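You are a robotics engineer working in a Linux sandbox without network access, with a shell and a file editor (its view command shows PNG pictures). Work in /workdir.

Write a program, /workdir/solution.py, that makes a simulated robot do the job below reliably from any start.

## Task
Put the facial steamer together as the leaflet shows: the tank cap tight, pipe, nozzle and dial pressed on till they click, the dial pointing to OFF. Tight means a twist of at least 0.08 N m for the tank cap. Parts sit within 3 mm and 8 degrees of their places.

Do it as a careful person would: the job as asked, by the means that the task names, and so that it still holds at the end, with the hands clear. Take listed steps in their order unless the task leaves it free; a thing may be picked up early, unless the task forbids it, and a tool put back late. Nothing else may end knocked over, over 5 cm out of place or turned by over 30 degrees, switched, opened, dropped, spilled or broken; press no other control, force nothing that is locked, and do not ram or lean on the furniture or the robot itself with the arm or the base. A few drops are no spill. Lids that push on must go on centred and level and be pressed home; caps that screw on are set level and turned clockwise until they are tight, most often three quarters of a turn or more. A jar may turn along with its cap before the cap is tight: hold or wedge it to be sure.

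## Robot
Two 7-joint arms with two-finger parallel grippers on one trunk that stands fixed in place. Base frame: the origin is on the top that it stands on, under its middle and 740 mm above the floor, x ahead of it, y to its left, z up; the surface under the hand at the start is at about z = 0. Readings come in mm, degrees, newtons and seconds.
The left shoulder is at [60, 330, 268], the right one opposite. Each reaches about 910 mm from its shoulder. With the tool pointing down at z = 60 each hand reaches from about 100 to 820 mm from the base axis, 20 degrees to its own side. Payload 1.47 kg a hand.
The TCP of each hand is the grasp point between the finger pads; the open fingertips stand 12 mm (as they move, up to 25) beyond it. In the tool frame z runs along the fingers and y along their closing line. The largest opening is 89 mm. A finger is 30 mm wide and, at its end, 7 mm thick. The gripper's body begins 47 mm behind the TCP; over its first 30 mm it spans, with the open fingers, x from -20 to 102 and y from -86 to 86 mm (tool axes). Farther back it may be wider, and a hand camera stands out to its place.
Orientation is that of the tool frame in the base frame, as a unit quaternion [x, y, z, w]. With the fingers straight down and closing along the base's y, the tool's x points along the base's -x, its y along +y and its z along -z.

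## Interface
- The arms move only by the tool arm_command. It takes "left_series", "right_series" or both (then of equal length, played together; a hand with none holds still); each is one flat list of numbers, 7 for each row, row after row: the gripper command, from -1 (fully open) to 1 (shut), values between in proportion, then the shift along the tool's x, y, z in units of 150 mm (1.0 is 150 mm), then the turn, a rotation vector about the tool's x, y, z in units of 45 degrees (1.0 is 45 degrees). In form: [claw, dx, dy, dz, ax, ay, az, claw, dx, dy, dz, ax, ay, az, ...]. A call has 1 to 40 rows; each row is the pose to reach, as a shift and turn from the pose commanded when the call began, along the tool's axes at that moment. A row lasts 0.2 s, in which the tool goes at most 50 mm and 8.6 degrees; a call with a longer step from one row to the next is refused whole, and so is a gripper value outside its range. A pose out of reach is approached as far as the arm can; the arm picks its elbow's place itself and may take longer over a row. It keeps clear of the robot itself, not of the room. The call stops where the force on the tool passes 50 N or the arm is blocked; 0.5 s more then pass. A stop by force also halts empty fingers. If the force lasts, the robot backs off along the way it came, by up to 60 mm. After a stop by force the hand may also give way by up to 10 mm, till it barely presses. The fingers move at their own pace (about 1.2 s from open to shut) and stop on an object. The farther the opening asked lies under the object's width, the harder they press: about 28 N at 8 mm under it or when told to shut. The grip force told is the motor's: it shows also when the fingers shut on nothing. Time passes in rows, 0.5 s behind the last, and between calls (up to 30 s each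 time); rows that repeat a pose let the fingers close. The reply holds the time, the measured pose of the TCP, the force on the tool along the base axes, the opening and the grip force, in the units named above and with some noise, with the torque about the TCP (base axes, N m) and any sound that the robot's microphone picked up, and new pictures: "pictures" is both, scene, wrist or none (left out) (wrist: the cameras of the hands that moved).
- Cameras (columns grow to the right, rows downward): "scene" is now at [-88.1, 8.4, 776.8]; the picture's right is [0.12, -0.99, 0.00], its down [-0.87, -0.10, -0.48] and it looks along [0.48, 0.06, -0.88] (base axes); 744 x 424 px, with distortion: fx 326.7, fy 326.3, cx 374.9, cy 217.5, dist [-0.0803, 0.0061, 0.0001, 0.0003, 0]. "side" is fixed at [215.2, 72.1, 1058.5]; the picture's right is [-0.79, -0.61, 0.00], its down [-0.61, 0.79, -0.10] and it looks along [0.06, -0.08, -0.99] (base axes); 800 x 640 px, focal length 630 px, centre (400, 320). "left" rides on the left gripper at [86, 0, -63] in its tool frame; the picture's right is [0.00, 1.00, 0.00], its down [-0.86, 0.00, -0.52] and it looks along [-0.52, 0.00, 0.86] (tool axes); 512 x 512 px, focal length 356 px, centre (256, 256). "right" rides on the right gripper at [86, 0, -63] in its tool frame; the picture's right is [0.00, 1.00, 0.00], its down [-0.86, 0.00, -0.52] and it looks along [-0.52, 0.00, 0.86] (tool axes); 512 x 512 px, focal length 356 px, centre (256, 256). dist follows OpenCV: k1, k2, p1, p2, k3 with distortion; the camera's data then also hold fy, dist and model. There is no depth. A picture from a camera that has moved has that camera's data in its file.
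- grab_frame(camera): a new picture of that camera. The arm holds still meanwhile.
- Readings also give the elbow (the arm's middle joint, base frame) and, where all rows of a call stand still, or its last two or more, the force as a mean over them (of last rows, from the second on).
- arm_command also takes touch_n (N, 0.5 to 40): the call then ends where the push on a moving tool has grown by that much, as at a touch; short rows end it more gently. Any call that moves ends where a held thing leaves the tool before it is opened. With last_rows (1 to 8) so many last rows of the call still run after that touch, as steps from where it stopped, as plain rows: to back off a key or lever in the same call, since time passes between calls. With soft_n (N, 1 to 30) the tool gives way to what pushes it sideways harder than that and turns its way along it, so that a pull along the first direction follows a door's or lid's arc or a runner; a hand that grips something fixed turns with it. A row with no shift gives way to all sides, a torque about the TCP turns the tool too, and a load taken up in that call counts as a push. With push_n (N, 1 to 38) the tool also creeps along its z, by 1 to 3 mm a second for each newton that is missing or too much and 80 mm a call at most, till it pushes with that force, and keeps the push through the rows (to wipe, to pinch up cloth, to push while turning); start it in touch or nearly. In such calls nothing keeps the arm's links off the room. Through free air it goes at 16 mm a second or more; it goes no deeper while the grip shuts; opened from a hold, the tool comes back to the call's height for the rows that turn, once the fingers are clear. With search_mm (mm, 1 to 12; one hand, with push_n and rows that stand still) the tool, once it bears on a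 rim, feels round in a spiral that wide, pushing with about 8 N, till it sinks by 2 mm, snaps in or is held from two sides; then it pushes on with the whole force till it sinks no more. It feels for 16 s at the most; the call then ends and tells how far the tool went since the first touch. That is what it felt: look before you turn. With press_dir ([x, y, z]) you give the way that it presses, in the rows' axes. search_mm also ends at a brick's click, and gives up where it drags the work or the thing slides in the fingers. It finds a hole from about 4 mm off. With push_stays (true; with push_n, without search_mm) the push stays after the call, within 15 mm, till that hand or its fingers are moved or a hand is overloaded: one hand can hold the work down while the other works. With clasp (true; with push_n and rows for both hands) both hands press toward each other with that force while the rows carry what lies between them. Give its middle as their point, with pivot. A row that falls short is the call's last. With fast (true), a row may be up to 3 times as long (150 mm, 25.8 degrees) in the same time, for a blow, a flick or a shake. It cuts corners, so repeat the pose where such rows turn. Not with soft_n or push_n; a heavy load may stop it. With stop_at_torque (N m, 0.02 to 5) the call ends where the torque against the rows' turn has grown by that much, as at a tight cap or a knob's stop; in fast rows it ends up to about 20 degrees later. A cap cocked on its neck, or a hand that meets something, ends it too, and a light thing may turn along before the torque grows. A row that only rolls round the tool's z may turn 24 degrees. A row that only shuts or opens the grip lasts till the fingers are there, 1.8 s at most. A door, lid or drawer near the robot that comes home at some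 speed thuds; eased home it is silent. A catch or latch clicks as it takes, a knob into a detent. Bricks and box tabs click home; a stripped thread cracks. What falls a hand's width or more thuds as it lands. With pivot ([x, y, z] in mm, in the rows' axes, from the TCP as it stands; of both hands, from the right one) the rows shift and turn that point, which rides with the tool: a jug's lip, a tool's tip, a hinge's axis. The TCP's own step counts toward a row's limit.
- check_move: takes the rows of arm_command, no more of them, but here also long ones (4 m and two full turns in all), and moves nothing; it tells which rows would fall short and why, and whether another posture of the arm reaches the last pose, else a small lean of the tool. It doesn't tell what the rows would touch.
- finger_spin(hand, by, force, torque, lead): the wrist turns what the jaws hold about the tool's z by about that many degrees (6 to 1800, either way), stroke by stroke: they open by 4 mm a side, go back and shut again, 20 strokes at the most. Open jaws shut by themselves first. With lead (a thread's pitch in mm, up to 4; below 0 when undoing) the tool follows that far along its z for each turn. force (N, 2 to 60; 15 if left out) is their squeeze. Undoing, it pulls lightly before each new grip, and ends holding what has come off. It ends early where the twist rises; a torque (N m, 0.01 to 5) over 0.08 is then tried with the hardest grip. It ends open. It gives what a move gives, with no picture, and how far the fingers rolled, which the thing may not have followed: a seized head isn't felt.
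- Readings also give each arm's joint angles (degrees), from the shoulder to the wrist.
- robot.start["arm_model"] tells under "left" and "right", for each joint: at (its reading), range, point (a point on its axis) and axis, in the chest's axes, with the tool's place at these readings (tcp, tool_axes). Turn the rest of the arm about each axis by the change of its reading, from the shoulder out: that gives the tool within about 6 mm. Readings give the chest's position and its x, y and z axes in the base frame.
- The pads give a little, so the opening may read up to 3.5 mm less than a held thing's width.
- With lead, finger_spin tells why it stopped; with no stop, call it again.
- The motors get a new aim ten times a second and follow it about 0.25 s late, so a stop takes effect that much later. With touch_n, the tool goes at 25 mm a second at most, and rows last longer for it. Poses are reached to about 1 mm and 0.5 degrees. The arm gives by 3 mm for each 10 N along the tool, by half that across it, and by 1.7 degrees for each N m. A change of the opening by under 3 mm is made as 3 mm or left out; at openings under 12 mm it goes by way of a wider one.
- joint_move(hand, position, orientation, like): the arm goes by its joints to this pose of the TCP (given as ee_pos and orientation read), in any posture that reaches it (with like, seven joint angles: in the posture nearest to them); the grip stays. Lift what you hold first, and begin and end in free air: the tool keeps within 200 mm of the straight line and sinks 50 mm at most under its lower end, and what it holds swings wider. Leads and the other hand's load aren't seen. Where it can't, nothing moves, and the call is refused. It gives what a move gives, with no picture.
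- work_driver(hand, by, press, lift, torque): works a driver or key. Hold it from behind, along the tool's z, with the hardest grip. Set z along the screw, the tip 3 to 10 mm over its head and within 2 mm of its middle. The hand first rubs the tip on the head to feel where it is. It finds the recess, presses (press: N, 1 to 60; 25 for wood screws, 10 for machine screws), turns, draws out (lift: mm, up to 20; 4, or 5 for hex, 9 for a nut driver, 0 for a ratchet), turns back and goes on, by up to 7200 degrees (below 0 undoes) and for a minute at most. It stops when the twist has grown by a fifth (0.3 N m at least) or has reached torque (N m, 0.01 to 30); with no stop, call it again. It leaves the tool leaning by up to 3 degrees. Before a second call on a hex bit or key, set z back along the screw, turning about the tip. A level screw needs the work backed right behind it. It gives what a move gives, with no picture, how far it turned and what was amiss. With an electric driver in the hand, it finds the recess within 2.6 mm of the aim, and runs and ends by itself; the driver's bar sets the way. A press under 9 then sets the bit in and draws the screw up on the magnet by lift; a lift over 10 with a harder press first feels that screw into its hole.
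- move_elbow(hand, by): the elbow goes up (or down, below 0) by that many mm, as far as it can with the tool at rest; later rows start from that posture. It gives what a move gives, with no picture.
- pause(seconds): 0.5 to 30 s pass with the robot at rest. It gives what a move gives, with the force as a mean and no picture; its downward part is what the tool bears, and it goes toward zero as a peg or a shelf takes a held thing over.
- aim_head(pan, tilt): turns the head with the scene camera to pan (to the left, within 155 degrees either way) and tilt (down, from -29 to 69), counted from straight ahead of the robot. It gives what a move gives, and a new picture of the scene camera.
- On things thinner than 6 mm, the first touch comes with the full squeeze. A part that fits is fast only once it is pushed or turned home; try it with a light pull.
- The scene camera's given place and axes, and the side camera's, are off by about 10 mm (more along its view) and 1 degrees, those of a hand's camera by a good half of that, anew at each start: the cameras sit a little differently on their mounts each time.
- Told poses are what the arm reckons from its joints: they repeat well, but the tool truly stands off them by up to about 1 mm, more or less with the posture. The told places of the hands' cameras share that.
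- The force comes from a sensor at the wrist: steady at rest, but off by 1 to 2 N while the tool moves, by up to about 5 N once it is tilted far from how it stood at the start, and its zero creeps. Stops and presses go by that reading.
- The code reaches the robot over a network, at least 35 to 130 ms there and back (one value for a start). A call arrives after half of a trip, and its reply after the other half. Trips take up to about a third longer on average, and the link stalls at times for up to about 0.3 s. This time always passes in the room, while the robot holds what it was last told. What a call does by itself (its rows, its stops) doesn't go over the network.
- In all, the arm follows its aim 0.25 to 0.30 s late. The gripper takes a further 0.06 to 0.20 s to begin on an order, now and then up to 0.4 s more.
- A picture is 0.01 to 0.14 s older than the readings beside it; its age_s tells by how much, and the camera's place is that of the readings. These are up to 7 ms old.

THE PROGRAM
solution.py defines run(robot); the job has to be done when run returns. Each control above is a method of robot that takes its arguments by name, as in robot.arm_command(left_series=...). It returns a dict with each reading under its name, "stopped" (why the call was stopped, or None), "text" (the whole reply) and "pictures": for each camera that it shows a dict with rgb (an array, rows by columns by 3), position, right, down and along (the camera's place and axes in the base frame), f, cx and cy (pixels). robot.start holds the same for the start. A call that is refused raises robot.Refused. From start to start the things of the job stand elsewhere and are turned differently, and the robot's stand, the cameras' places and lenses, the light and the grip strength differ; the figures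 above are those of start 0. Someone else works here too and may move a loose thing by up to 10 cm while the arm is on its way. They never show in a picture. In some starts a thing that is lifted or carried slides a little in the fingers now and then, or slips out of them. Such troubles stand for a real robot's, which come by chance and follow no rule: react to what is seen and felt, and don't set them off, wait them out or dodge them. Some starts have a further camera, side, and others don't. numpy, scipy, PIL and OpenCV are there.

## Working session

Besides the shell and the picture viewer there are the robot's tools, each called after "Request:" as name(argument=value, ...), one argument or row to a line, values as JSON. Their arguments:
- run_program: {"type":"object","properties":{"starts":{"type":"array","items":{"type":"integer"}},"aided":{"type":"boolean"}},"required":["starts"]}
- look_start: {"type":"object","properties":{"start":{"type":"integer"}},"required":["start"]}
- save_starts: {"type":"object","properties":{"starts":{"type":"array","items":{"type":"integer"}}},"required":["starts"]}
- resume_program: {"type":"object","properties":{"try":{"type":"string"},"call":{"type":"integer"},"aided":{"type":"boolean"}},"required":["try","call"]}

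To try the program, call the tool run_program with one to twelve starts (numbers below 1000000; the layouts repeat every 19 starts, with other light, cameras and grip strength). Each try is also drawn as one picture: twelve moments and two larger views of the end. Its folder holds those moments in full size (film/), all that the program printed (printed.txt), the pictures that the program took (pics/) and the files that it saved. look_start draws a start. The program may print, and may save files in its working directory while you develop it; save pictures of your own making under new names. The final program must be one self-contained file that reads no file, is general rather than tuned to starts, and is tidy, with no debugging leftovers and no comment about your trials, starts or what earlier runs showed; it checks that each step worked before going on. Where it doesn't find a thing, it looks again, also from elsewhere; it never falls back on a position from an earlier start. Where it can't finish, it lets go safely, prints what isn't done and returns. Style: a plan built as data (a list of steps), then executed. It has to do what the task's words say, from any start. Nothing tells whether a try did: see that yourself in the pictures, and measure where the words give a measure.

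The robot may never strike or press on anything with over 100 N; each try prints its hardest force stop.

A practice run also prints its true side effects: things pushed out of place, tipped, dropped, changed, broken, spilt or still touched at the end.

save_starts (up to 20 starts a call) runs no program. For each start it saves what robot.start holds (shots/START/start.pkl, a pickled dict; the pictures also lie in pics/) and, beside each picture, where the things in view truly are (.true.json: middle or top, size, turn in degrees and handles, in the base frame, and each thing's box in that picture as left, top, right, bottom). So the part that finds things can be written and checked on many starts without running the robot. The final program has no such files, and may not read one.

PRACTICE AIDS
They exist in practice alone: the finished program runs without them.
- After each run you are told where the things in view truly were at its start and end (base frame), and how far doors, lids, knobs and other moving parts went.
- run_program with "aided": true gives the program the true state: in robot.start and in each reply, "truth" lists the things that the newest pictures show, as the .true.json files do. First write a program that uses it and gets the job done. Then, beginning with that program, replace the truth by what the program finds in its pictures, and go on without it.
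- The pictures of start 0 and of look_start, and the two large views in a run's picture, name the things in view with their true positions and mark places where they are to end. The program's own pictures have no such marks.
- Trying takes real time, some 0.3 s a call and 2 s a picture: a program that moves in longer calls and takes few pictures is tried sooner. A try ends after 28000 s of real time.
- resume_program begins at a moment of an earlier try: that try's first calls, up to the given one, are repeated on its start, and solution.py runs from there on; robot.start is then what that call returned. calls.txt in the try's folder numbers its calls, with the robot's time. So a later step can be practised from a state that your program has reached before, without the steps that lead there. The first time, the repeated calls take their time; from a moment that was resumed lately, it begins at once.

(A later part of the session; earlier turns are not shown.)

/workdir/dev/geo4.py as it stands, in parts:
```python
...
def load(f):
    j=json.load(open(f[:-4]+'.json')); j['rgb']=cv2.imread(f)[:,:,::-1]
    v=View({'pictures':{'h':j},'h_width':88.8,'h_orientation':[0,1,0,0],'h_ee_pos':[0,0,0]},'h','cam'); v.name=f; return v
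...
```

```bash
cd /workdir && cat src/c_vision.py
```

```text
# ----------------------------------------------------------------------------
# Seeing: a thing's edges are projected into a picture and compared with it
# ----------------------------------------------------------------------------

CHANNELS = np.array([(0.33, 0.33, 0.33), (1.5, -2.1, 0.6), (0.3, 0.9, -1.2)], np.float32)  # light, red, yellow
HUES = {"yellow": (0, 0, 1), "green": (0, -1, 0), "blue": (0, -0.5, -0.85), "pink": (0, 1, 0),
        "dark": (-1, 0, 0), "grey": (0, 0, -1)}
CLEAR_EDGE = 0.035  # the change per pixel, as a share of the brightness
DIRECTIONS = 16
SCAN_POINTS = 70


class View:
    """A picture without distortion, and the pose of its camera (x right, y down, z along)."""

    def __init__(self, picture, camera=None):
        self.camera = told_camera(picture) if camera is None else camera
        self.focal = np.array([picture["f"], picture.get("fy", picture["f"])])
        self.centre = np.array([picture["cx"], picture["cy"]]) - 0.5
        rgb = np.asarray(picture["rgb"], np.float32)
        if "dist" in picture:
            lens = np.eye(3)
            lens[:2] = np.c_[np.diag(self.focal), self.centre]
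            rgb = cv2.undistort(rgb, lens, np.asarray(picture["dist"], float))
        self.colours = cv2.GaussianBlur(rgb @ CHANNELS.T, (0, 0), 0.6)
        self.size = np.array(rgb.shape[1::-1])

    @property
    def eye(self):
        return self.camera[:3, 3]

    def depth(self, points):
        return (points - self.eye) @ self.camera[:3, 2]

    def scale(self, point):
        """The size of a pixel at this point."""
        return max(float(self.depth(point)), 60.0) / self.focal[0]

    def project(self, points):
        local = (points - self.eye) @ self.camera[:3, :3]
        return local[..., :2] / np.maximum(local[..., 2:], 1.0) * self.focal + self.centre

    def rays(self, pixels):
        return np.c_[(pixels - self.centre) / self.focal, np.ones(len(pixels))] @ self.camera[:3, :3].T

    def shows(self, pixels, margin=4):
        return ((pixels >= margin) & (pixels < self.size - margin)).all(axis=-1)

    def sample(self, pixels):
        at = [pixels[..., 1], pixels[..., 0]]
        return np.stack([map_coordinates(self.colours[..., k], at, order=1, mode="nearest") for k in range(3)], -1)


def told_camera(picture):
    camera = np.eye(4)
    camera[:3, :3] = Rotation.from_matrix(np.c_[picture["right"], picture["down"], picture["along"]]).as_matrix()
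    camera[:3, 3] = picture["position"]
    return camera


@dataclass
class Outline:
    """The edges of a thing that a view should show."""
    points: np.ndarray      # in the thing's frame
    normals: np.ndarray     # in the picture, away from the side that has the hue
    hues: np.ndarray        # the colour that falls off along the normal; zero where it is not known
    rim: np.ndarray         # whether the edge parts two solids, or one from the background
    trust: np.ndarray
    shown: float            # the share of its edges that are neither hidden nor outside the picture


def outline(view, solids, where, others=(), spacing=4.0):
    """The outline of solids at a pose, behind the scene of others, with a point every few pixels."""
    scene = placed(solids, where)
    step = spacing * view.scale(where[:3, 3])
    points, ahead, trust = [], [], []
    for solid, frame in scene:
        if solid.trust:
            along, direction = solid.lines(apply(inverse(frame), view.eye), step)
            points.append(apply(frame, along))
            ahead.append(apply(frame, along + 0.1 * direction))
            trust.append(np.full(len(along), solid.trust))
    points, trust = np.vstack(points), np.concatenate(trust)
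    pixels, depth = view.project(points), view.depth(points)
    normals = (view.project(np.vstack(ahead)) - pixels)[:, ::-1] * (1, -1)
    normals /= np.linalg.norm(normals, axis=1, keepdims=True) + 1e-9
    depths, tints = (found.reshape(3, -1) for found in
                     cast(scene, view.eye, view.rays(np.vstack([pixels, pixels - normals, pixels + normals]))))
    facing = depths[0] > depth - 1.0
    keep = facing & view.shows(pixels) & (cast(others, view.eye, view.rays(pixels))[0] > depth - 1.0)
    rim, hues, flip = tints[1] != tints[2], np.zeros((len(points), 3)), np.zeros(len(points), bool)
    for tint, hue in reversed(HUES.items()):
        tinted = rim & (tints[1:] == tint).any(axis=0)
        hues[tinted], flip[tinted] = hue, tints[2, tinted] == tint
    normals[flip] *= -1
    return Outline(apply(inverse(where), points[keep]), normals[keep], hues[keep], rim[keep], trust[keep],
                   keep.sum() / max(facing.sum(), 1))


def edge_strength(fall, hues):
    """How strongly a fall of colour across an edge speaks for it."""
    plain = np.linalg.norm(fall, axis=-1)
    return np.where(hues.any(axis=-1), np.maximum(0.15 * plain + (fall * hues).sum(axis=-1), 0), plain)


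def find_edges(view, shape, where, reach):
    """For each point of an outline, how far along its normal the picture has an edge, and how clear it is."""
    pixels = view.project(apply(where, shape.points))
    steps = np.arange(-reach - 1.5, reach + 1.6, 0.5)
    across = pixels[:, None] + steps[:, None] * shape.normals[:, None]
    along = shape.normals[:, None, ::-1] * (1, -1)
    profile = sum(view.sample(across + shift * along) for shift in (-1.2, 0, 1.2)) / 3
    fall = (profile[:, :-4] - profile[:, 4:]) / (2 * profile[..., :1].mean(axis=1, keepdims=True) + 40)
    beyond = profile[:, -3:].mean(axis=1, keepdims=True)
    fall[..., 1:] -= fall[..., :1] * beyond[..., 1:] / (beyond[..., :1] + 5)  # a shadow changes no hue
    strength = edge_strength(fall, shape.hues[:, None])
    before, middle, after = strength[:, :-2], strength[:, 1:-1], strength[:, 2:]
    peaks = np.where((middle >= before) & (middle > after), middle, 0)
    pick = np.arange(len(pixels)), (peaks * np.exp(-(steps[3:-3] / reach) ** 2)).argmax(axis=1)
    bend = np.minimum(before[pick] - 2 * middle[pick] + after[pick], -1e-9)
    offsets = steps[3:-3][pick[1]] + np.clip(0.25 * (before[pick] - after[pick]) / bend, -0.25, 0.25)
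    return offsets, np.tanh(peaks[pick] / CLEAR_EDGE) ** 2


class Match:
    """The edges that one view shows of a thing, as lines on which the points of its outline should lie."""

    def __init__(self, view, solids, where, others, reach):
        self.view, self.shape = view, outline(view, solids, where, others)
        self.offsets, self.clearness = find_edges(view, self.shape, where, reach)
        self.lines = self.across(where) + self.offsets
        self.weights = self.clearness * self.shape.trust * np.where(self.shape.rim, 1.0, 0.5)
        self.tolerance = 0.7 + 0.3 / self.shape.trust / view.scale(where[:3, 3])

    def across(self, where):
        return (self.view.project(apply(where, self.shape.points)) * self.shape.normals).sum(axis=1)

    def misfit(self, where, scatter):
        """Residuals in units of their scatter, with the far ones played down."""
        error = (self.across(where) - self.lines) / scatter
        return np.sqrt(self.weights * np.log1p(error ** 2)) * np.sign(error)

    def support(self):
        """The share of the outline's rim that has a clear edge close by."""
        counts = self.shape.trust * np.where(self.shape.rim, 1.0, 0.15)
        return float(counts @ (self.clearness * (np.abs(self.offsets) < self.tolerance)) / (counts.sum() + 1e-6))


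@dataclass
class Sighting:
    pose: np.ndarray
    support: float
    shown: float


def nudged(where, change, axes):
    """The pose after a shift and a turn about its origin, both given along the axes of another pose."""
    frame = axes.copy()
    frame[:3, 3] = where[:3, 3]
    return frame @ pose(change[:3], change[3:]) @ inverse(frame) @ where


def refine(view, solids, guess, others, slack, reach=5.0, axes=ORIGIN):
    """The pose near guess that fits the picture best; slack tells how unsure each of its six measures is."""
    slack = np.array(slack, float)
    spread = np.diag(slack)[:, slack > 0]
    change, where = np.zeros(spread.shape[1]), guess
    for span in (reach, reach, (reach + 2) / 2, 2.0):
        match = Match(view, solids, where, others, span)
        change = least_squares(lambda c: np.r_[match.misfit(nudged(guess, spread @ c, axes), span / 4), c],
                               change, max_nfev=8).x
        where = nudged(guess, spread @ change, axes)
    match = Match(view, solids, where, others, 3.0)
    return Sighting(where, match.support(), match.shape.shown)


class EdgeMaps:
    """A shrunken picture's answer to edges of each direction and hue that lie within a pixel of each place."""

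    def __init__(self, view, shrink):
        self.shrink = shrink
        small = cv2.resize(view.colours, None, fx=1 / shrink, fy=1 / shrink, interpolation=cv2.INTER_AREA)
        light = np.maximum(small[..., :1], 0) + 20
        relative = np.dstack([np.log(light), small[..., 1:] / light])
        self.slopes = [cv2.Sobel(relative, cv2.CV_32F, *order, scale=1 / 8) for order in ((1, 0), (0, 1))]
        self.maps = {}

    def answer(self, hue, direction):
        if (hue, direction) not in self.maps:
            cos, sin, _ = heading(direction * 360 / DIRECTIONS).astype(np.float32)
            x, y = self.slopes
            strength = edge_strength(-cos * x - sin * y, np.array(hue, np.float32))
            strength -= np.abs(edge_strength(sin * x - cos * y, np.array(hue, np.float32)) +
                               edge_strength(cos * y - sin * x, np.array(hue, np.float32))) / 2
            answer = cv2.dilate(np.tanh(np.maximum(strength, 0) / (2 * CLEAR_EDGE)), np.ones((3, 3)))
            self.maps[hue, direction] = np.pad(answer, 1)
        return self.maps[hue, direction]

    def score(self, view, shape, rest, spots):
        """The mean answer to a sample of the outline's points, with the thing on each of the spots."""
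        counts = np.cumsum(np.sqrt(shape.trust) * np.where(shape.rim, 1.0, 0.3))
        sample = np.searchsorted(counts, (np.arange(SCAN_POINTS) + 0.5) / SCAN_POINTS * counts[-1])
        limit = np.array(self.slopes[0].shape[1::-1]) + 1
        total = 0.0
        for point, normal, hue in zip(apply(rest, shape.points[sample]), shape.normals[sample], shape.hues[sample]):
            column, row = np.clip((view.project(spots + point) + 0.5) / self.shrink + 1, 0, limit).astype(int).T
            total += self.answer(tuple(hue), round(bearing(normal) * DIRECTIONS / 360) % DIRECTIONS)[row, column]
        return total / SCAN_POINTS * shape.shown


def scan(view, thing, rests, spots, step, count=4):
    """The few likeliest poses of a thing that stands in one of the rests on one of the spots."""
    spots = spots[view.shows(view.project(spots)) & (view.depth(spots) > 60)]
    if not len(spots):
        return []
    scale = view.scale(np.median(spots, axis=0))
    maps = EdgeMaps(view, max(1.0, step / scale / 2))
    spacing = max(3.0, (thing.radius + thing.height / 3) / scale / 6)
    tiles = np.unique(spots[:, :2] // (0.3 * scale * view.focal[0]), axis=0, return_inverse=True)[1].ravel()
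    scores = np.zeros((len(rests), len(spots)))
    for tile in range(tiles.max() + 1):
        members = tiles == tile
        middle = spots[members].mean(axis=0)
        for row, rest in enumerate(rests):
            shape = outline(view, thing.solids, shifted(rest, middle), spacing=spacing)
            if shape.shown > 0.4:
                scores[row, members] = maps.score(view, shape, rest, spots[members])
    found = []
    while len(found) < count and scores.max() > 0.25:
        row, column = np.unravel_index(scores.argmax(), scores.shape)
        found.append(shifted(rests[row], spots[column]))
        alike = [np.linalg.norm(turn_of(inverse(rests[row]) @ rest)) < 40 for rest in rests]
        scores[np.ix_(alike, np.linalg.norm(spots - spots[column], axis=1) < 4 * step)] = 0
    return found


def solve_mount(shots, mount):
    """Where a camera sits on its wrist, from views of the body at rest.

    Each shot holds a view, the wrist's pose, what hides the body and the body's pose as that view alone gave it.
    Returns the mount, the body's pose and the least support that any view gives them.
    """
    spread = np.array([8, 8, 8, 0.8, 0.8, 0.8, 50, 50, 20])
    last = shots[-1][3]

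    def unpack(change):
        x, y, yaw = (change * spread)[6:]
        return (mount @ pose(*(change * spread)[:6].reshape(2, 3)),
                upright(last[0, 3] + x, last[1, 3] + y, 0, bearing(last[:, 0]) + yaw))

    def seen_as(change):
        seat, body = unpack(change)
        return [view.camera @ inverse(wrist @ seat) @ body for view, wrist, _, _ in shots]

    def matched(poses, span):
        return [Match(view, BODY.solids, where, others, span) for (view, _, others, _), where in zip(shots, poses)]

    def residuals(change, matches, scatter):
        return np.concatenate([m.misfit(where, scatter) for m, where in zip(matches, seen_as(change))] + [change])

    change, poses = np.zeros(len(spread)), [shot[3] for shot in shots]
    for span, scatter in ((3, 8.0), (4, 1.0), (2, 0.5), (2, 0.4)):
        change = least_squares(residuals, change, args=(matched(poses, span), scatter), max_nfev=15).x
        poses = seen_as(change)
    return (*unpack(change), min(match.support() for match in matched(poses, 3)))


def mark_bearing(view, dial):
    """The bearing of the dark line on the dial's top, in the dial's frame; None if it does not stand out."""
    angles = np.arange(0, 360, 2.0)
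    spokes = np.array([[heading(angle) * radius + UP * DIAL.height for radius in np.arange(4, 10.1, 0.5)]
                       for angle in angles])
    redness = view.sample(view.project(apply(dial, spokes))) @ (1.0, 0.4, 0.0)
    level = np.log(np.maximum(redness, 0) + 10).mean(axis=1)
    dip = np.minimum(np.roll(level, 14), np.roll(level, -14)) - level
    if dip.max() < 0.12:
        return None
    near = (dip.argmax() + np.arange(-12, 13)) % len(angles)
    weights = np.maximum(np.linspace(*level[near[[0, -1]]], len(near)) - level[near] - dip.max() / 3, 0)
    return bearing(sum(weight * heading(angle) for weight, angle in zip(weights, angles[near])))
```

```bash
cd /workdir && cat src/d_hand.py && cat dev/v.py
```

```text
# ----------------------------------------------------------------------------
# A hand
# ----------------------------------------------------------------------------

class Trouble(Exception):
    """Something went otherwise than planned."""


POINTING_DOWN = pose(turn=(0, 180, 0))
CAMERA_OFFSET, CAMERA_HEIGHT, CAMERA_SLOPE = 86.0, 63.0, 0.6  # roughly; enough to aim the camera
WRIST_LIMIT = 165.0
ROW_SHIFT, ROW_TURN = 40.0, 8.0
SIDEWAYS_GIVE = 0.15  # mm for each newton


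def yaw_of(tool):
    return bearing(tool[:, 1]) - 90.0


class Hand:
    def __init__(self, robot, side):
        self.robot, self.side = robot, side
        self.outward = 1 if side == "left" else -1
        self.shoulder = np.array([60.0, 330.0 * self.outward, 0.0])
        self.mount = None       # the camera's pose on the wrist
        self.calibrated = False
        self.part = None        # what it holds
        self.held = None        # that part's pose in the tool frame
        self.clicked = False
        self.read(robot.start)
        self.opening = self.width

    def read(self, reply):
        side = self.side
        self.tool = pose(reply[f"{side}_ee_pos"], Rotation.from_quat(reply[f"{side}_orientation"]).as_rotvec(True))
        self.force = np.array(reply.get(f"{side}_mean force", reply[f"{side}_force"]), float)
        self.torque = np.array(reply[f"{side}_ft_torque"], float)
        self.width = reply[f"{side}_width"]
        self.stopped = reply.get("stopped")
        self.clicked |= any(line.startswith("heard") and ("snap" in line or "click" in line)
                            for line in reply.get("text", "").splitlines())

    # Geometry of the arm

    def polar(self, tool):
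        """A pose as bearing and distance from the shoulder, height, wrist angle and lean."""
        offset = tool[:3, 3] - self.shoulder
        lean = turn_of(inverse(upright(0, 0, 0, yaw_of(tool)) @ POINTING_DOWN) @ tool)
        wrist = wrap(yaw_of(tool) - bearing(offset) - 180)
        return np.array([bearing(offset), math.hypot(*offset[:2]), offset[2], wrist, *lean])

    def from_polar(self, angle, distance, height, wrist=0.0, *lean):
        spot = self.shoulder + heading(angle) * distance + UP * height
        return upright(*spot, angle + 180 + wrist) @ POINTING_DOWN @ pose(turn=lean or (0, 0, 0))

    def wrist_angle(self, tool):
        """Zero with the camera on the side away from the shoulder, in the middle of the wrist's range."""
        return self.polar(tool)[3]

    def route(self, start, goal, shift=ROW_SHIFT, turn=ROW_TURN):
        """Poses on an arc round the shoulder, along which the wrist stays within its range."""
        first, last = self.polar(start), self.polar(goal)
        change = last - first
        length = math.hypot(math.radians(change[0]) * max(first[1], last[1]), *change[1:3])
        angle = abs(change[0] + change[3]) + np.linalg.norm(change[4:])
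        count = math.ceil(max(length / shift, angle / turn, 1))
        return [self.from_polar(*(first + change * (k + 1) / count)) for k in range(count)]

    def overlooking(self, point, height, wrist=0.0):
        """The pose at this height from which the camera looks at a point."""
        yaw = bearing(point - self.shoulder) + 180 + wrist
        back = (height + CAMERA_HEIGHT - point[2]) * CAMERA_SLOPE - CAMERA_OFFSET
        return upright(*(point - heading(yaw) * back)[:2], height, yaw) @ POINTING_DOWN

    def hang(self):
        """How far the fingers or what they hold may reach below the TCP."""
        return 30.0 if self.part is None else max(30.0, np.linalg.norm(self.held[:3, 3]) + 5)

    def own_scene(self):
        """What the hand itself puts into its camera's picture."""
        scene = placed(finger_solids(self.width), self.tool)
        return scene + (placed(self.part.solids, self.tool @ self.held) if self.part else [])

    # Moves

    def series(self, poses):
        claw = float(np.clip(1 - 2 * self.opening / FULL_OPENING, -1, 1))
        steps = [inverse(self.tool) @ where for where in poses]
        return {f"{self.side}_series": [float(value) for step in steps
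                                        for value in (claw, *step[:3, 3] / 150, *turn_of(step) / 45)]}

    def reaches(self, *goals):
        stops = [self.tool, *goals]
        poses = [where for start, goal in zip(stops, goals) for where in self.route(start, goal, 150, 60)]
        try:
            return "would fall short" not in self.robot.check_move(**self.series(poses))["text"]
        except self.robot.Refused:
            return False

    def play(self, poses, **options):
        self.read(self.robot.arm_command(**self.series(poses), **options))
        if self.part and abs(self.width - self.part.width) > 4:
            name, self.part = self.part.name, None
            raise Trouble(f"the {name} left the fingers")

    def move(self, goal):
        poses = self.route(self.tool, goal) + [goal]
        for first in range(0, len(poses), 20):
            self.play(poses[first:first + 20])
            if self.stopped:
                raise Trouble(f"the {self.side} hand was stopped on its way")
        miss = inverse(goal) @ self.tool
        if np.linalg.norm(miss[:3, 3]) > 6 or np.linalg.norm(turn_of(miss)) > 3:
            raise Trouble(f"the {self.side} hand fell short")

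    def settle(self, goal):
        """Moves to a pose and takes out what is left of the error."""
        for _ in range(4):
            self.move(goal)
            if gap(self.tool, goal) < 0.3:
                break

    def rise(self, height):
        if self.tool[2, 3] < height - 3:
            self.move(shifted(self.tool, UP * (height - self.tool[2, 3])))

    def feel(self, drop, force=4.0, shift=1.5):
        """Goes straight down by at most drop; tells whether a touch ended it."""
        count = min(40, math.ceil(drop / shift))
        self.play([shifted(self.tool, -UP * drop * (k + 1) / count) for k in range(count)], touch_n=force)
        return bool(self.stopped)

    def set_opening(self, opening):
        self.opening = opening
        self.play([self.tool] * 3)

    def let_go(self):
        opening, self.part = self.width + 9, None
        self.set_opening(opening)

    def push(self, force, rows=8, **options):
        """Presses straight down, and gives way to the sideways force that the arm's bending has built up."""
        aside = np.zeros(3) if options else self.force * (1, 1, 0) * SIDEWAYS_GIVE
        down = [float(value) for value in -UP @ self.tool[:3, :3]]
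        self.play([shifted(self.tool, aside)] * rows, push_n=force, press_dir=down, **options)

    def look(self):
        reply = self.robot.grab_frame(camera=self.side)
        picture = reply["pictures"][self.side]
        self.wrist = told_camera(picture)
        self.wrist[:3, 3] = self.tool[:3, 3]
        if self.mount is None:
            self.mount = inverse(self.wrist) @ told_camera(picture)
        return View(picture, self.wrist @ self.mount)
import sys, pickle, time, json, glob
for f in sorted(glob.glob('/workdir/src/[a-c]_*.py')): exec(open(f).read())
np.set_printoptions(precision=1, suppress=True, linewidth=200)
NAMES={'steamer body':BODY,'charcoal filter':FILTER,'water tank':TANK,'tank cap':CAP,'steam pipe':PIPE,'aroma basket':BASKET,'aroma wick':WICK,'swivel nozzle':NOZZLE,'dial knob':DIAL,'left steamer tray':TRAYS[0],'right steamer tray':TRAYS[1]}
def true_pose(t):
    p=upright(t['centre'][0],t['centre'][1],t['foot_top_z'][0],t['yaw'])
    if 'nozzle' in t['name']: p=p@pose((0,9,0))
    return p
def grid(c,reach,step,z):
    a=np.arange(-reach,reach+.1,step); return np.array([(c[0]+x,c[1]+y,z) for x in a for y in a])
def rests_of(thing,step):
    n=max(1,math.ceil(thing.period/math.degrees(step/min(thing.radius*1.2,60 if thing is BODY else 999))/1.5))
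    return [upright(0,0,0,k*thing.period/n) for k in range(n)]
def draw(view,rgb,items,S=2,gamma=.7):
    im=cv2.resize(np.clip(255*(np.asarray(rgb)[:,:,::-1]/255)**gamma,0,255).astype(np.uint8),None,fx=S,fy=S,interpolation=cv2.INTER_CUBIC)
    for solids,where,others in items:
        m=Match(view,solids,where,others,3.)
        for u,o,c,r,tol in zip(view.project(apply(where,m.shape.points)),m.offsets,m.clearness,m.shape.rim,m.tolerance):
            good=abs(o)<tol and c>.5
            cv2.circle(im,tuple(int(x) for x in np.round((u+.5)*S-.5)),1,((0,255,0) if r else (255,255,0)) if good else ((0,0,255) if r else (255,0,255)),-1)
    return im
def rgb_of(view): return np.clip(view.colours@np.linalg.inv(CHANNELS.T),0,255)
def tool_of(rep,side):
    T=np.eye(4); T[:3,:3]=Rotation.from_quat(rep[side+'_orientation']).as_matrix(); T[:3,3]=rep[side+'_ee_pos']; return T
def wrist_of(rep,side):
    W=told_camera(rep['pictures'][side]); W[:3,3]=rep[side+'_ee_pos']; return W
def own(rep,side): return placed(finger_solids(rep[side+'_width']),tool_of(rep,side))
```

```bash
cd /workdir && cat dev/lib.py dev/e7.py dev/e11.py; cat dev/t1.py dev/t2.py dev/t3.py
```

```text
import math, time, pickle
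import numpy as np
import cv2
from scipy.spatial.transform import Rotation as Rot
np.set_printoptions(precision=1, suppress=True, linewidth=200)

def down(yaw=0.0):
    return Rot.from_euler('z', yaw, degrees=True) * Rot.from_quat([0, 1, 0, 0])
def claw_for(width):
    return float(np.clip(1 - 2 * width / 88.8, -1, 1))
def wrap(a): return (a + 180) % 360 - 180
def yaw_of(R):
    y = R.apply([0, 1, 0]); return math.degrees(math.atan2(-y[0], y[1]))
LOG = []
class Arm:
    def __init__(s, robot, side):
        s.r, s.side = robot, side
        s.base = np.array([60, 330 if side == 'left' else -330, 0.])
        s.take(robot.start)
        s.claw = claw_for(s.w)
        s.p, s.R = s.mp.copy(), s.mR
    def take(s, rep):
        s.rep = rep
        s.mp = np.array(rep[s.side + '_ee_pos'], float)
        s.mR = Rot.from_quat(rep[s.side + '_orientation'])
        s.F = np.array(rep.get(s.side + '_mean force', rep[s.side + '_force']), float)
        s.T = np.array(rep[s.side + '_ft_torque'], float)
        s.w = rep[s.side + '_width']
        s.q = np.array(rep[s.side + '_joint angles'])
    def radial(s, p): return math.degrees(math.atan2(p[1] - s.base[1], p[0] - s.base[0]))
    def rel(s, p, R): return wrap(yaw_of(R) - s.radial(p) - 180)
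    def facing(s, p, rel): return down(rel + 180 + s.radial(p))
    def rows(s, poses):
        out = []
        for c, p, R in poses:
            out += [c, *(s.R.inv().apply(np.asarray(p) - s.p) / 150), *((s.R.inv() * R).as_rotvec(degrees=True) / 45)]
        return [float(x) for x in out]
    def send(s, poses, **kw):
        rep = s.r.arm_command(**{s.side + '_series': s.rows(poses)}, **kw)
        s.take(rep)
        s.claw = poses[-1][0]
        s.p, s.R = np.array(poses[-1][1], float), poses[-1][2]
        s.err = s.mp - s.p
        if rep['stopped'] or kw.get('push_n') or kw.get('soft_n') or np.linalg.norm(s.err) > 2 or (s.mR * s.R.inv()).magnitude() > .03:
            s.p, s.R = s.mp.copy(), s.mR
        return rep
    def path(s, p, R, step=40, turn=8):
        a0, a1 = s.radial(s.p), s.radial(p)
        r0, r1 = np.hypot(*(s.p - s.base)[:2]), np.hypot(*(p - s.base)[:2])
        e0, e1 = s.rel(s.p, s.R), s.rel(p, R)
        l0, l1 = [(down(yaw_of(Q)).inv() * Q).as_rotvec(degrees=True) for Q in (s.R, R)]
        n = max(1, math.ceil(math.hypot(np.linalg.norm([r1 - r0, p[2] - s.p[2]]), math.radians(a1 - a0) * max(r0, r1)) / step),
                math.ceil((abs(e1 + a1 - e0 - a0) + np.linalg.norm(l1 - l0)) / turn))
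        out = []
        for t in np.arange(1, n + 1) / n:
            a, r = a0 + t * (a1 - a0), r0 + t * (r1 - r0)
            q = s.base + [r * math.cos(math.radians(a)), r * math.sin(math.radians(a)), s.p[2] + t * (p[2] - s.p[2])]
            out.append((q, down(a + 180 + e0 + t * (e1 - e0)) * Rot.from_rotvec(l0 + t * (l1 - l0), degrees=True)))
        return out
    def move(s, p=None, R=None, claw=None, step=40, turn=8, hold=0, **kw):
        p = s.p if p is None else np.array(p, float)
        R = s.R if R is None else R
        claw = s.claw if claw is None else claw
        poses = [(claw, q, Q) for q, Q in s.path(p, R, step, turn)]
        poses += [poses[-1]] * hold
        while poses:
            rep = s.send(poses[:20], **(kw if len(poses) <= 20 else {k: v for k, v in kw.items() if k != 'pictures'}))
            poses = poses[20:]
            if rep['stopped']: break
        return rep
    def shot(s, tag, p=None, R=None, claw=None, hold=1):
        rep = s.move(p, R, claw, hold=hold, pictures='wrist')
        LOG.append((tag, s.side, rep))
        return rep
    def cam_pose(s, target, dist, yaw, pitch):
        along = np.array([math.cos(math.radians(pitch)) * math.cos(math.radians(yaw)), math.cos(math.radians(pitch)) * math.sin(math.radians(yaw)), -math.sin(math.radians(pitch))])
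        R = down(yaw) * Rot.from_euler('y', -(58.9 - pitch), degrees=True)
        cam = np.array(target) - along * dist
        return cam - R.apply([86, 0, -63]), R
def save():
    pickle.dump(LOG, open('log.pkl', 'wb'))
def tip(w): return float(np.interp(w,[0,12,24,36,52,70,89],[24.4,25.3,25.2,24.6,22.7,18.5,12.3]))
def run(robot):
    L, R = Arm(robot, 'left'), Arm(robot, 'right')
    T = {t['name']: t for t in robot.start['truth']}
    def upd(rep):
        for t in rep['truth']: T[t['name']] = t
    def pos(n): return np.array(T[n]['centre'])
    def tr(*ns):
        upd(robot.grab_frame(camera='side'))
        print('   truth', [(n, T[n]['centre'], T[n]['yaw'], T[n]['tilt'], T[n]['foot_top_z']) for n in ns])
    def say(A, tag, rep):
        extra = [l for l in rep['text'].split('\n') if not l.startswith(('left', 'right', 'chest', 'head', 't:'))]
        print(tag, 't', rep['t'], A.mp, round(yaw_of(A.mR), 1), 'F', A.F, 'T', A.T.tolist(), 'w', A.w, rep[A.side + '_finger_force'], extra)
    def on_body(x, y):
        b = T['steamer body']; return np.array(b['centre']) * [1, 1, 0] + Rot.from_euler('z', b['yaw'], degrees=True).apply([x, y, 0])
    for A in (L, R): A.move([A.p[0], A.p[1], 330])
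    park = {L: np.array([290, 400, 330.]), R: np.array([290, -450, 330.])}
    for A in (L, R): A.move(park[A], A.facing(park[A], 0))
    def pick(A, n, w, h, yaw, off=np.zeros(3)):
        c = pos(n) + off
        A.move([c[0], c[1], 200], down(yaw), claw_for(min(88, w + 20)))
        upd(A.shot(n + ' pre', [c[0], c[1], T[n]['foot_top_z'][1] + 55])); c = pos(n) + off
        A.move([c[0], c[1], 4 + h + tip(w)], step=15)
        say(A, n + ' grip', A.shot(n + ' grip', claw=claw_for(max(0, w - 10)), hold=5))
        say(A, n + ' lift', A.shot(n + ' held', [c[0], c[1], 250]))
        return h + tip(w)
    def setdown(A, n, xy, mouth, hz, yaw, force):
        A.move([xy[0], xy[1], 260], down(yaw))
        A.shot(n + ' over', [xy[0], xy[1], mouth + 25 + hz])
        A.move([xy[0], xy[1], mouth + 4 + hz]); z = A.p[2]
        say(A, n + ' touch', A.move([xy[0], xy[1], z - 45], step=3, touch_n=4)); print('   bottom at', A.mp[2] - hz)
        if force:
            say(A, n + ' push', A.send([(A.claw, A.p, A.R)] * 10, push_n=force)); print('   bottom at', A.mp[2] - hz)
    def release(A, n, w):
        say(A, n + ' open', A.move(claw=claw_for(w + 9), hold=3))
        A.shot(n + ' done', A.p + [0, 0, 50]); A.move([A.p[0], A.p[1], 260]); tr(n)
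    well = on_body(-42, 22)
    hz = pick(L, 'charcoal filter', 16, 19, 90); setdown(L, 'charcoal filter', well, 53, hz, 120, 0); release(L, 'charcoal filter', 16)
    hz = pick(L, 'water tank', 52, 50, 180); setdown(L, 'water tank', well, 63, hz, 120, 8); release(L, 'water tank', 52)
    hz = pick(L, 'tank cap', 36, 4, 180); setdown(L, 'tank cap', well, 143, hz, 270, 6); tr('tank cap', 'water tank')
    for k in range(9):
        poses = [(L.claw, L.p, L.R * Rot.from_euler('z', 6 * (i + 1), degrees=True)) for i in range(5)]
        say(L, 'turn', L.send(poses, push_n=6, stop_at_torque=0.3)); tr('tank cap', 'water tank')
    release(L, 'tank cap', 36)
    L.move(park[L], L.facing(park[L], 0))
    sock = on_body(44, 22); by = T['steamer body']['yaw']
    hz = pick(R, 'steam pipe', 30, 87, -180); setdown(R, 'steam pipe', sock, 62, hz, -150, 30); release(R, 'steam pipe', 30)
    hz = pick(R, 'aroma basket', 29, 18, -180); setdown(R, 'aroma basket', sock, 145, hz, -150, 0); release(R, 'aroma basket', 29)
    hz = pick(R, 'aroma wick', 12, 25, -90); setdown(R, 'aroma wick', sock, 157, hz, -150, 0); release(R, 'aroma wick', 12)
    ny = T['swivel nozzle']['yaw']
    hz = pick(R, 'swivel nozzle', 40, 25, ny - 90, Rot.from_euler('z', ny, degrees=True).apply([0, 9, 0])); R.move(R.p + [0, 0, 20]); setdown(R, 'swivel nozzle', sock, 170, hz, by - 90, 30); release(R, 'swivel nozzle', 40)
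    R.move(park[R], R.facing(park[R], 0))
    save()
PUSH, LIMIT = 8, 0.6
def run(robot):
    L = Arm(robot, 'left')
    L.claw = claw_for(26)
    T = {}
    foot = np.array([268.3, 83, 45])
    def tr():
        for t in robot.grab_frame(camera='side')['truth']: T[t['name']] = t
        c, k, b = T['tank cap'], T['water tank'], T.get('steamer body')
        print('   cap', c['foot_top_z'], 'tank', k['yaw'], k['tilt'], k['foot_top_z'], 'rel', (c['yaw'] - k['yaw']) % 360, b and (b['centre'], b['yaw'], b['tilt']))
    def moment(): return L.T - T0 + np.cross(L.mp - foot, L.F - F0) / 1000
    def say(A, tag, rep):
        extra = [l for l in rep['text'].split('\n') if not l.startswith(('left', 'right', 'chest', 'head', 't:'))]
        z = A.mR.apply([0, 0, -1])
        print(tag, A.mp, round(yaw_of(A.mR), 1), 'F', A.F, 'M', moment().round(2).tolist(), 'tw', round(float((A.T - T0) @ z), 3), 'w', A.w, [e[:50] for e in extra])
    L.move(claw=claw_for(50), hold=3)
    L.move([268.5, 83, 164], R=down(240), turn=20)
    rep = L.move(claw=1, hold=5); T0, F0 = L.T.copy(), L.F.copy()
    say(L, 'shut', rep)
    say(L, 'push', L.send([(1, L.p, L.R)] * 5, push_n=PUSH))
    d = np.array([-22, -42, 0]) / 47.4
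    ax = np.cross([0, 0, 1], d)
    for k in range(10):
        Q = Rot.from_rotvec(ax * 1.0, degrees=True)
        say(L, 'lean', L.send([(1, foot + Q.apply(L.p - foot), Q * L.R)] * 4, push_n=PUSH))
        if -moment() @ ax > LIMIT: break
    tr()
    for k in range(6):
        poses = [(L.claw, L.p, L.R * Rot.from_euler('z', 5 * (i + 1), degrees=True)) for i in range(3)] 
        poses += [poses[-1]] * 2
        rep = L.send(poses, push_n=PUSH, stop_at_torque=0.25)
        say(L, 'turn', rep); tr()
        if rep['stopped']: break
    say(L, 'open', L.move(claw=claw_for(50), hold=3)); tr()
exec(open('/workdir/dev/v.py').read())
ims=[]
for s in range(19):
    d=pickle.load(open(f'shots/{s}/start.pkl','rb')); v=View(d['pictures']['scene'])
    tr={}
    for f in glob.glob(f'shots/{s}/**/*.true.json',recursive=True):
        j=json.load(open(f)); j=j if isinstance(j,list) else j.get('things',j)
        for t in j: tr[t['name']]=t
    items=[]; out=[]
    for th,n in ((BODY,3),(TRAYS[0],5)):
        t0=time.time(); step=max(th.grain,2*2.5)
        spots=np.array([(x,y,0) for x in np.arange(100,480,step) for y in np.arange(-650,500,step)])
        res=[refine(v,th.solids,p,[],(20,20,10,0,0,10),4) for p in scan(v,th,rests_of(th,step),spots,step,n)]
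        truth=[true_pose(t) for k,t in tr.items() if k in NAMES and NAMES[k].radius==th.radius]
        res.sort(key=lambda r:-r.support)
        out.append(' '.join('%.2f(%d)'%(r.support,min(gap(r.pose,t) for t in truth)) for r in res)+' %.1fs'%(time.time()-t0))
        items+=[(th.solids,r.pose,[]) for r in res[:1 if th is BODY else 2]]
    print(s,' | '.join(out))
    ims.append(draw(v,rgb_of(v),items,1)[100:380,100:640])
cv2.imwrite('dev/a.png',np.vstack([np.hstack(ims[k:k+3]) for k in range(0,18,3)]))
exec(open('/workdir/dev/v.py').read())
cal={}; ims=[]
for run in ('006_start3','006_start10','006_start13','006_start16'):
    L=pickle.load(open(f'runs/{run}/log.pkl','rb'))
    for side in ('left','right'):
        reps=[(t,r) for t,s,r in L if s==side and t.startswith('body')]
        if side=='left' and run[-2:] in('10','13'): continue
        mount=inverse(wrist_of(reps[0][1],side))@told_camera(reps[0][1]['pictures'][side]); shots=[]; out=[]
        t0=time.time()
        for tag,rep in reps:
            W=wrist_of(rep,side); v=View(rep['pictures'][side],W@mount)
            g=true_pose([t for t in rep['truth'] if t['name']=='steamer body'][0])
            c=scan(v,BODY,[upright(0,0,z,bearing(g[:,0])+a) for a in(-4,0,4) for z in (-12,0,12)],grid(g[:2,3],30,3,0),3,2)
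            r=max((refine(v,BODY.solids,p,own(rep,side),(10,10,10,1,1,5),6) for p in c),key=lambda r:r.support)
            out.append('%s %.2f %s'%(tag[5:],r.support,(r.pose-g)[:3,3])); shots.append((v,W,own(rep,side),r.pose))
        m,b,sup=solve_mount(shots,mount); d=inverse(mount)@m
        print(run,side,out); print('   ->',d[:3,3],turn_of(d).round(2).tolist(),'body err',(b-g)[:2,3],round(bearing(b[:,0])-bearing(g[:,0]),1),'sup %.2f'%sup,'%.1fs'%(time.time()-t0))
        cal[run,side]=m
        v=View(reps[-1][1]['pictures'][side],shots[-1][1]@m); ims.append(draw(v,rgb_of(v),[(BODY.solids,b,shots[-1][2])],2)[::-1,::-1][250:850,200:830])
pickle.dump(cal,open('dev/cal1.pkl','wb'))
cv2.imwrite('dev/a.png',np.vstack([np.hstack(ims[k:k+3]) for k in (0,3)]))
print([t for t,s,r in L])
exec(open('/workdir/dev/v.py').read())
cal=pickle.load(open('dev/cal1.pkl','rb')); ims=[]; ims2=[]
for run in ('006_start3','006_start10','006_start13','006_start16'):
    L=pickle.load(open(f'runs/{run}/log.pkl','rb'))
    for tag,side,rep in L:
        if (run,side) not in cal or tag.startswith('body'): continue
        v=View(rep['pictures'][side],wrist_of(rep,side)@cal[run,side]); T={t['name']:t for t in rep['truth']}; O=own(rep,side)
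        if tag=='tray':
            g=true_pose(T[side+' steamer tray']); t0=time.time()
            r=max((refine(v,TRAYS[0].solids,p,O,(20,20,0,0,0,10),6) for p in scan(v,TRAYS[0],rests_of(TRAYS[0],8),grid(g[:2,3],100,8,0),8,2)),key=lambda r:r.support)
            out=['z%d tray %.2f/%.2f %s %.1f'%(v.eye[2],r.support,r.shown,(r.pose-g)[:2,3],wrap(2*(bearing(r.pose[:,0])-bearing(g[:,0])))/2)]; items=[(TRAYS[0].solids,r.pose,O)]
            for n,th in NAMES.items():
                if th not in PARTS: continue
                step=2.; sp=grid(g[:2,3],125,step,4); sp=sp[(np.abs(apply(inverse(r.pose),sp))[:,:2]<(120,90)).all(1)]
                res=sorted((refine(v,th.solids,p,O,(5,5,0,0,0,20*(th.period>0)),3) for p in scan(v,th,rests_of(th,step),sp,step,3)),key=lambda r:-r.support)
                out.append(th.name+' '+','.join('%.2f'%r.support+('(%.1f)'%gap(r.pose,true_pose(T[n])) if n in T and gap(r.pose,true_pose(T[n]))<8 else '') for r in res))
                items+=[(th.solids,q.pose,O) for q in res[:1] if n in T and gap(q.pose,true_pose(T[n]))<8]
            print(run,side,' | '.join(out),'%.0fs'%(time.time()-t0)); ims.append(draw(v,rgb_of(v),items,2)[::-1,::-1][200:900,100:920])
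        else:
            th=NAMES[tag]; 
            if tag not in T: continue
            g=true_pose(T[tag]); step=1.5
            res=sorted((refine(v,th.solids,p,O,(5,5,0,0,0,20*(th.period>0)),4) for p in scan(v,th,rests_of(th,step),grid(g[:2,3],15,step,4),step,2)),key=lambda r:-r.support)
            if not res: print('     ',tag,'none'); continue
            r=res[0]; f=refine(v,th.solids,r.pose,O,(5,5,5,0,0,5*(th.period>0)),3)
            print('     ',tag,'%.2f/%.2f'%(r.support,r.shown),(r.pose-g)[:2,3],'free z %.2f'%f.support,(f.pose-g)[:3,3],[round(q.support,2) for q in res[1:]])
            c=(v.project(apply(r.pose,(0,0,th.height/2)))*2).astype(int); im=np.pad(draw(v,rgb_of(v),[(th.solids,r.pose,O)],2),((300,300),(300,300),(0,0)))
            ims2.append(im[c[1]+150:c[1]+450,c[0]+190:c[0]+410][::-1,::-1])
cv2.imwrite('dev/a.png',cv2.resize(np.vstack([np.hstack(ims[k:k+3]) for k in (0,3)]),None,fx=.75,fy=.75,interpolation=cv2.INTER_AREA))
ims2+=[ims2[0]*0]*(-len(ims2)%8)
cv2.imwrite('dev/b.png',np.vstack([np.hstack(ims2[k:k+8]) for k in range(0,len(ims2),8)]))
```

```bash
cd /workdir && python - <<'E'
import pickle,json
L=pickle.load(open('runs/008_start3/log.pkl','rb'))
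for tag,side,rep in L[:2]:
    print(tag,side,rep.keys()); print(rep['text'])
print([t for t,_,_ in L])
print(json.dumps(L[0][2]['truth'][0]))
s=pickle.load(open('shots/1/start.pkl','rb')); print(s.keys()); print(s['text']); print({k:(v.keys() if isinstance(v,dict) else v) for k,v in s['pictures'].items()})
E
grep -h "check_move" -A2 runs/*/calls.txt | head -10; grep -rh "fall short" runs/*/printed.txt | cut -c1-300 | sort | uniq -c | sort -rn | head
```

```text
charcoal filter pre left dict_keys(['stopped', 'text', 't', 'left_ee_pos', 'left_orientation', 'left_force', 'left_ft_torque', 'left_width', 'left_finger_force', 'left_joint angles', 'left_elbow', 'right_ee_pos', 'right_orientation', 'right_force', 'right_ft_torque', 'right_width', 'right_finger_force', 'right_joint angles', 'right_elbow', "left joints allow a turn about the tool's z of", 'chest position', 'chest axes', 'head pan, tilt', 'truth', 'pictures'])
t: 19.6
left_ee_pos: [294.4, 306.7, 89.0]
left_orientation: [0.708, -0.706, -0.001, 0.001]
left_force: [0.1, -0.2, -0.1]
left_ft_torque: [0.02, 0.02, 0.0]
left_width: 36.3
left_finger_force: 0.1
left_joint angles: [42.8, -45.3, -45.7, 170.8, -40.1, 52.2, -55.6]
left_elbow: [-49.0, 482.0, 499.8]
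right_ee_pos: [289.9, -449.5, 330.3]
right_orientation: [0.972, -0.237, 0.0, -0.002]
right_force: [-0.4, 0.0, -0.2]
right_ft_torque: [0.01, -0.06, 0.0]
right_width: 88.9
right_finger_force: 0.0
right_joint angles: [-14.9, -43.9, -8.2, 136.1, -5.5, 87.5, 6.8]
right_elbow: [-101.9, -295.0, 514.9]
left joints allow a turn about the tool's z of: [140.0, -290.0]
chest position: [-0.0, -0.1, 268.0]
chest axes: [[1.0, 0.0, 0.0], [0.0, 1.0, 0.0], [0.0, 0.0, 1.0]]
head pan, tilt: [-4.6, 61.5]
charcoal filter grip left dict_keys(['stopped', 'text', 't', 'left_ee_pos', 'left_orientation', 'left_force', 'left_mean force', 'left_ft_torque', 'left_width', 'left_finger_force', 'left_joint angles', 'left_elbow', 'right_ee_pos', 'right_orientation', 'right_force', 'right_mean force', 'right_ft_torque', 'right_width', 'right_finger_force', 'right_joint angles', 'right_elbow', "left joints allow a turn about the tool's z of", 'chest position', 'chest axes', 'head pan, tilt', 'truth', 'pictures'])
t: 23.2
left_ee_pos: [294.4, 306.9, 48.1]
left_orientation: [0.707, -0.707, -0.002, 0.001]
left_force: [-0.1, 0.2, -0.4]
left_mean force: [-0.08, 0.17, -0.4]
left_ft_torque: [-0.03, -0.02, 0.0]
left_width: 16.1
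left_finger_force: 21.3
left_joint angles: [44.7, -33.2, -52.2, 172.7, -44.4, 38.2, -54.7]
left_elbow: [-6.1, 452.9, 531.1]
right_ee_pos: [289.9, -449.4, 330.3]
right_orientation: [0.972, -0.237, 0.0, -0.002]
right_force: [-0.4, 0.1, -0.2]
right_mean force: [-0.37, 0.09, -0.14]
right_ft_torque: [0.0, -0.06, 0.0]
right_width: 88.9
right_finger_force: 0.0
right_joint angles: [-14.9, -43.9, -8.2, 136.1, -5.5, 87.5, 6.8]
right_elbow: [-101.9, -295.0, 514.9]
left joints allow a turn about the tool's z of: [140.0, -280.0]
chest position: [-0.0, -0.1, 268.0]
chest axes: [[1.0, 0.0, 0.0], [0.0, 1.0, 0.0], [0.0, 0.0, 1.0]]
head pan, tilt: [-4.6, 61.5]
['charcoal filter pre', 'charcoal filter grip', 'charcoal filter held', 'charcoal filter over', 'charcoal filter done', 'water tank pre', 'water tank grip', 'water tank held', 'water tank over', 'water tank done', 'tank cap pre', 'tank cap grip', 'tank cap held', 'tank cap over', 'tank cap done', 'steam pipe pre', 'steam pipe grip', 'steam pipe held', 'steam pipe over', 'steam pipe done', 'aroma basket pre', 'aroma basket grip', 'aroma basket held', 'aroma basket over', 'aroma basket done', 'aroma wick pre', 'aroma wick grip', 'aroma wick held', 'aroma wick over', 'aroma wick done', 'swivel nozzle pre', 'swivel nozzle grip', 'swivel nozzle held', 'swivel nozzle over', 'swivel nozzle done']
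{"name": "steamer body", "centre": [246.0, 41.0, 32.0], "size": [170.0, 125.0, 63.0], "yaw": -90.0, "tilt": 0, "foot_top_z": [0.0, 63.0]}
dict_keys(['stopped', 'text', 't', 'left_ee_pos', 'left_orientation', 'left_force', 'left_ft_torque', 'left_width', 'left_finger_force', 'left_joint angles', 'left_elbow', 'right_ee_pos', 'right_orientation', 'right_force', 'right_ft_torque', 'right_width', 'right_finger_force', 'right_joint angles', 'right_elbow', 'chest position', 'chest axes', 'head pan, tilt', 'pictures', 'arm_model'])
t: 0.0
left_ee_pos: [389.3, -43.5, 286.2]
left_orientation: [0.0, 1.0, 0.0, 0.0]
left_force: [0.0, 0.0, 0.0]
left_ft_torque: [0.0, 0.0, 0.0]
left_width: 88.8
left_finger_force: 0.1
left_joint angles: [43.5, 3.8, 5.3, 102.9, -0.4, 73.4, -131.1]
left_elbow: [108.9, 277.0, 557.0]
right_ee_pos: [67.8, -730.3, 357.3]
right_orientation: [0.001, 1.0, 0.0, 0.0]
right_force: [0.0, 0.0, 0.0]
right_ft_torque: [0.0, 0.0, 0.0]
right_width: 88.8
right_finger_force: 0.0
right_joint angles: [-86.6, -14.9, -1.9, 111.2, -0.5, 83.7, 91.6]
right_elbow: [57.1, -306.1, 565.0]
chest position: [0.1, -0.0, 267.8]
chest axes: [[1.0, -0.0004, 0.0], [0.0004, 1.0, 0.0], [0.0, 0.0, 1.0]]
head pan, tilt: [-16.7, 65.7]
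{'scene': dict_keys(['position', 'right', 'down', 'along', 'f', 'cx', 'cy', 'fy', 'dist', 'model', 'age_s', 'rgb']), 'right': dict_keys(['position', 'right', 'down', 'along', 'f', 'cx', 'cy', 'age_s', 'rgb']), 'left': dict_keys(['position', 'right', 'down', 'along', 'f', 'cx', 'cy', 'age_s', 'rgb']), 'side': dict_keys(['position', 'right', 'down', 'along', 'f', 'cx', 'cy', 'age_s', 'rgb'])}
1 0.1 s check_move
2 3.1 s arm_command
3 4.9 s arm_command
--
1 0.1 s check_move
2 3.0 s arm_command
3 5.6 s arm_command
--
1 0.1 s check_move
2 5.0 s arm_command
      2 {'stopped': None, 'text': 'left hand would fall short: row 3 (row 3: the arm is stretched; short by 297.0 mm and 0.0 degrees; no clear posture reaches the last pose from here)', 'left hand would fall short': 'row 3 (row 3: the arm is stretched; short by 297.0 mm and 0.0 degrees; no clear posture rea
      1 {'stopped': None, 'text': 'left hand would fall short: row 3 (row 3: the arm is stretched; short by 303.0 mm and 0.0 degrees; no clear posture reaches the last pose from here)', 'left hand would fall short': 'row 3 (row 3: the arm is stretched; short by 303.0 mm and 0.0 degrees; no clear posture rea
```

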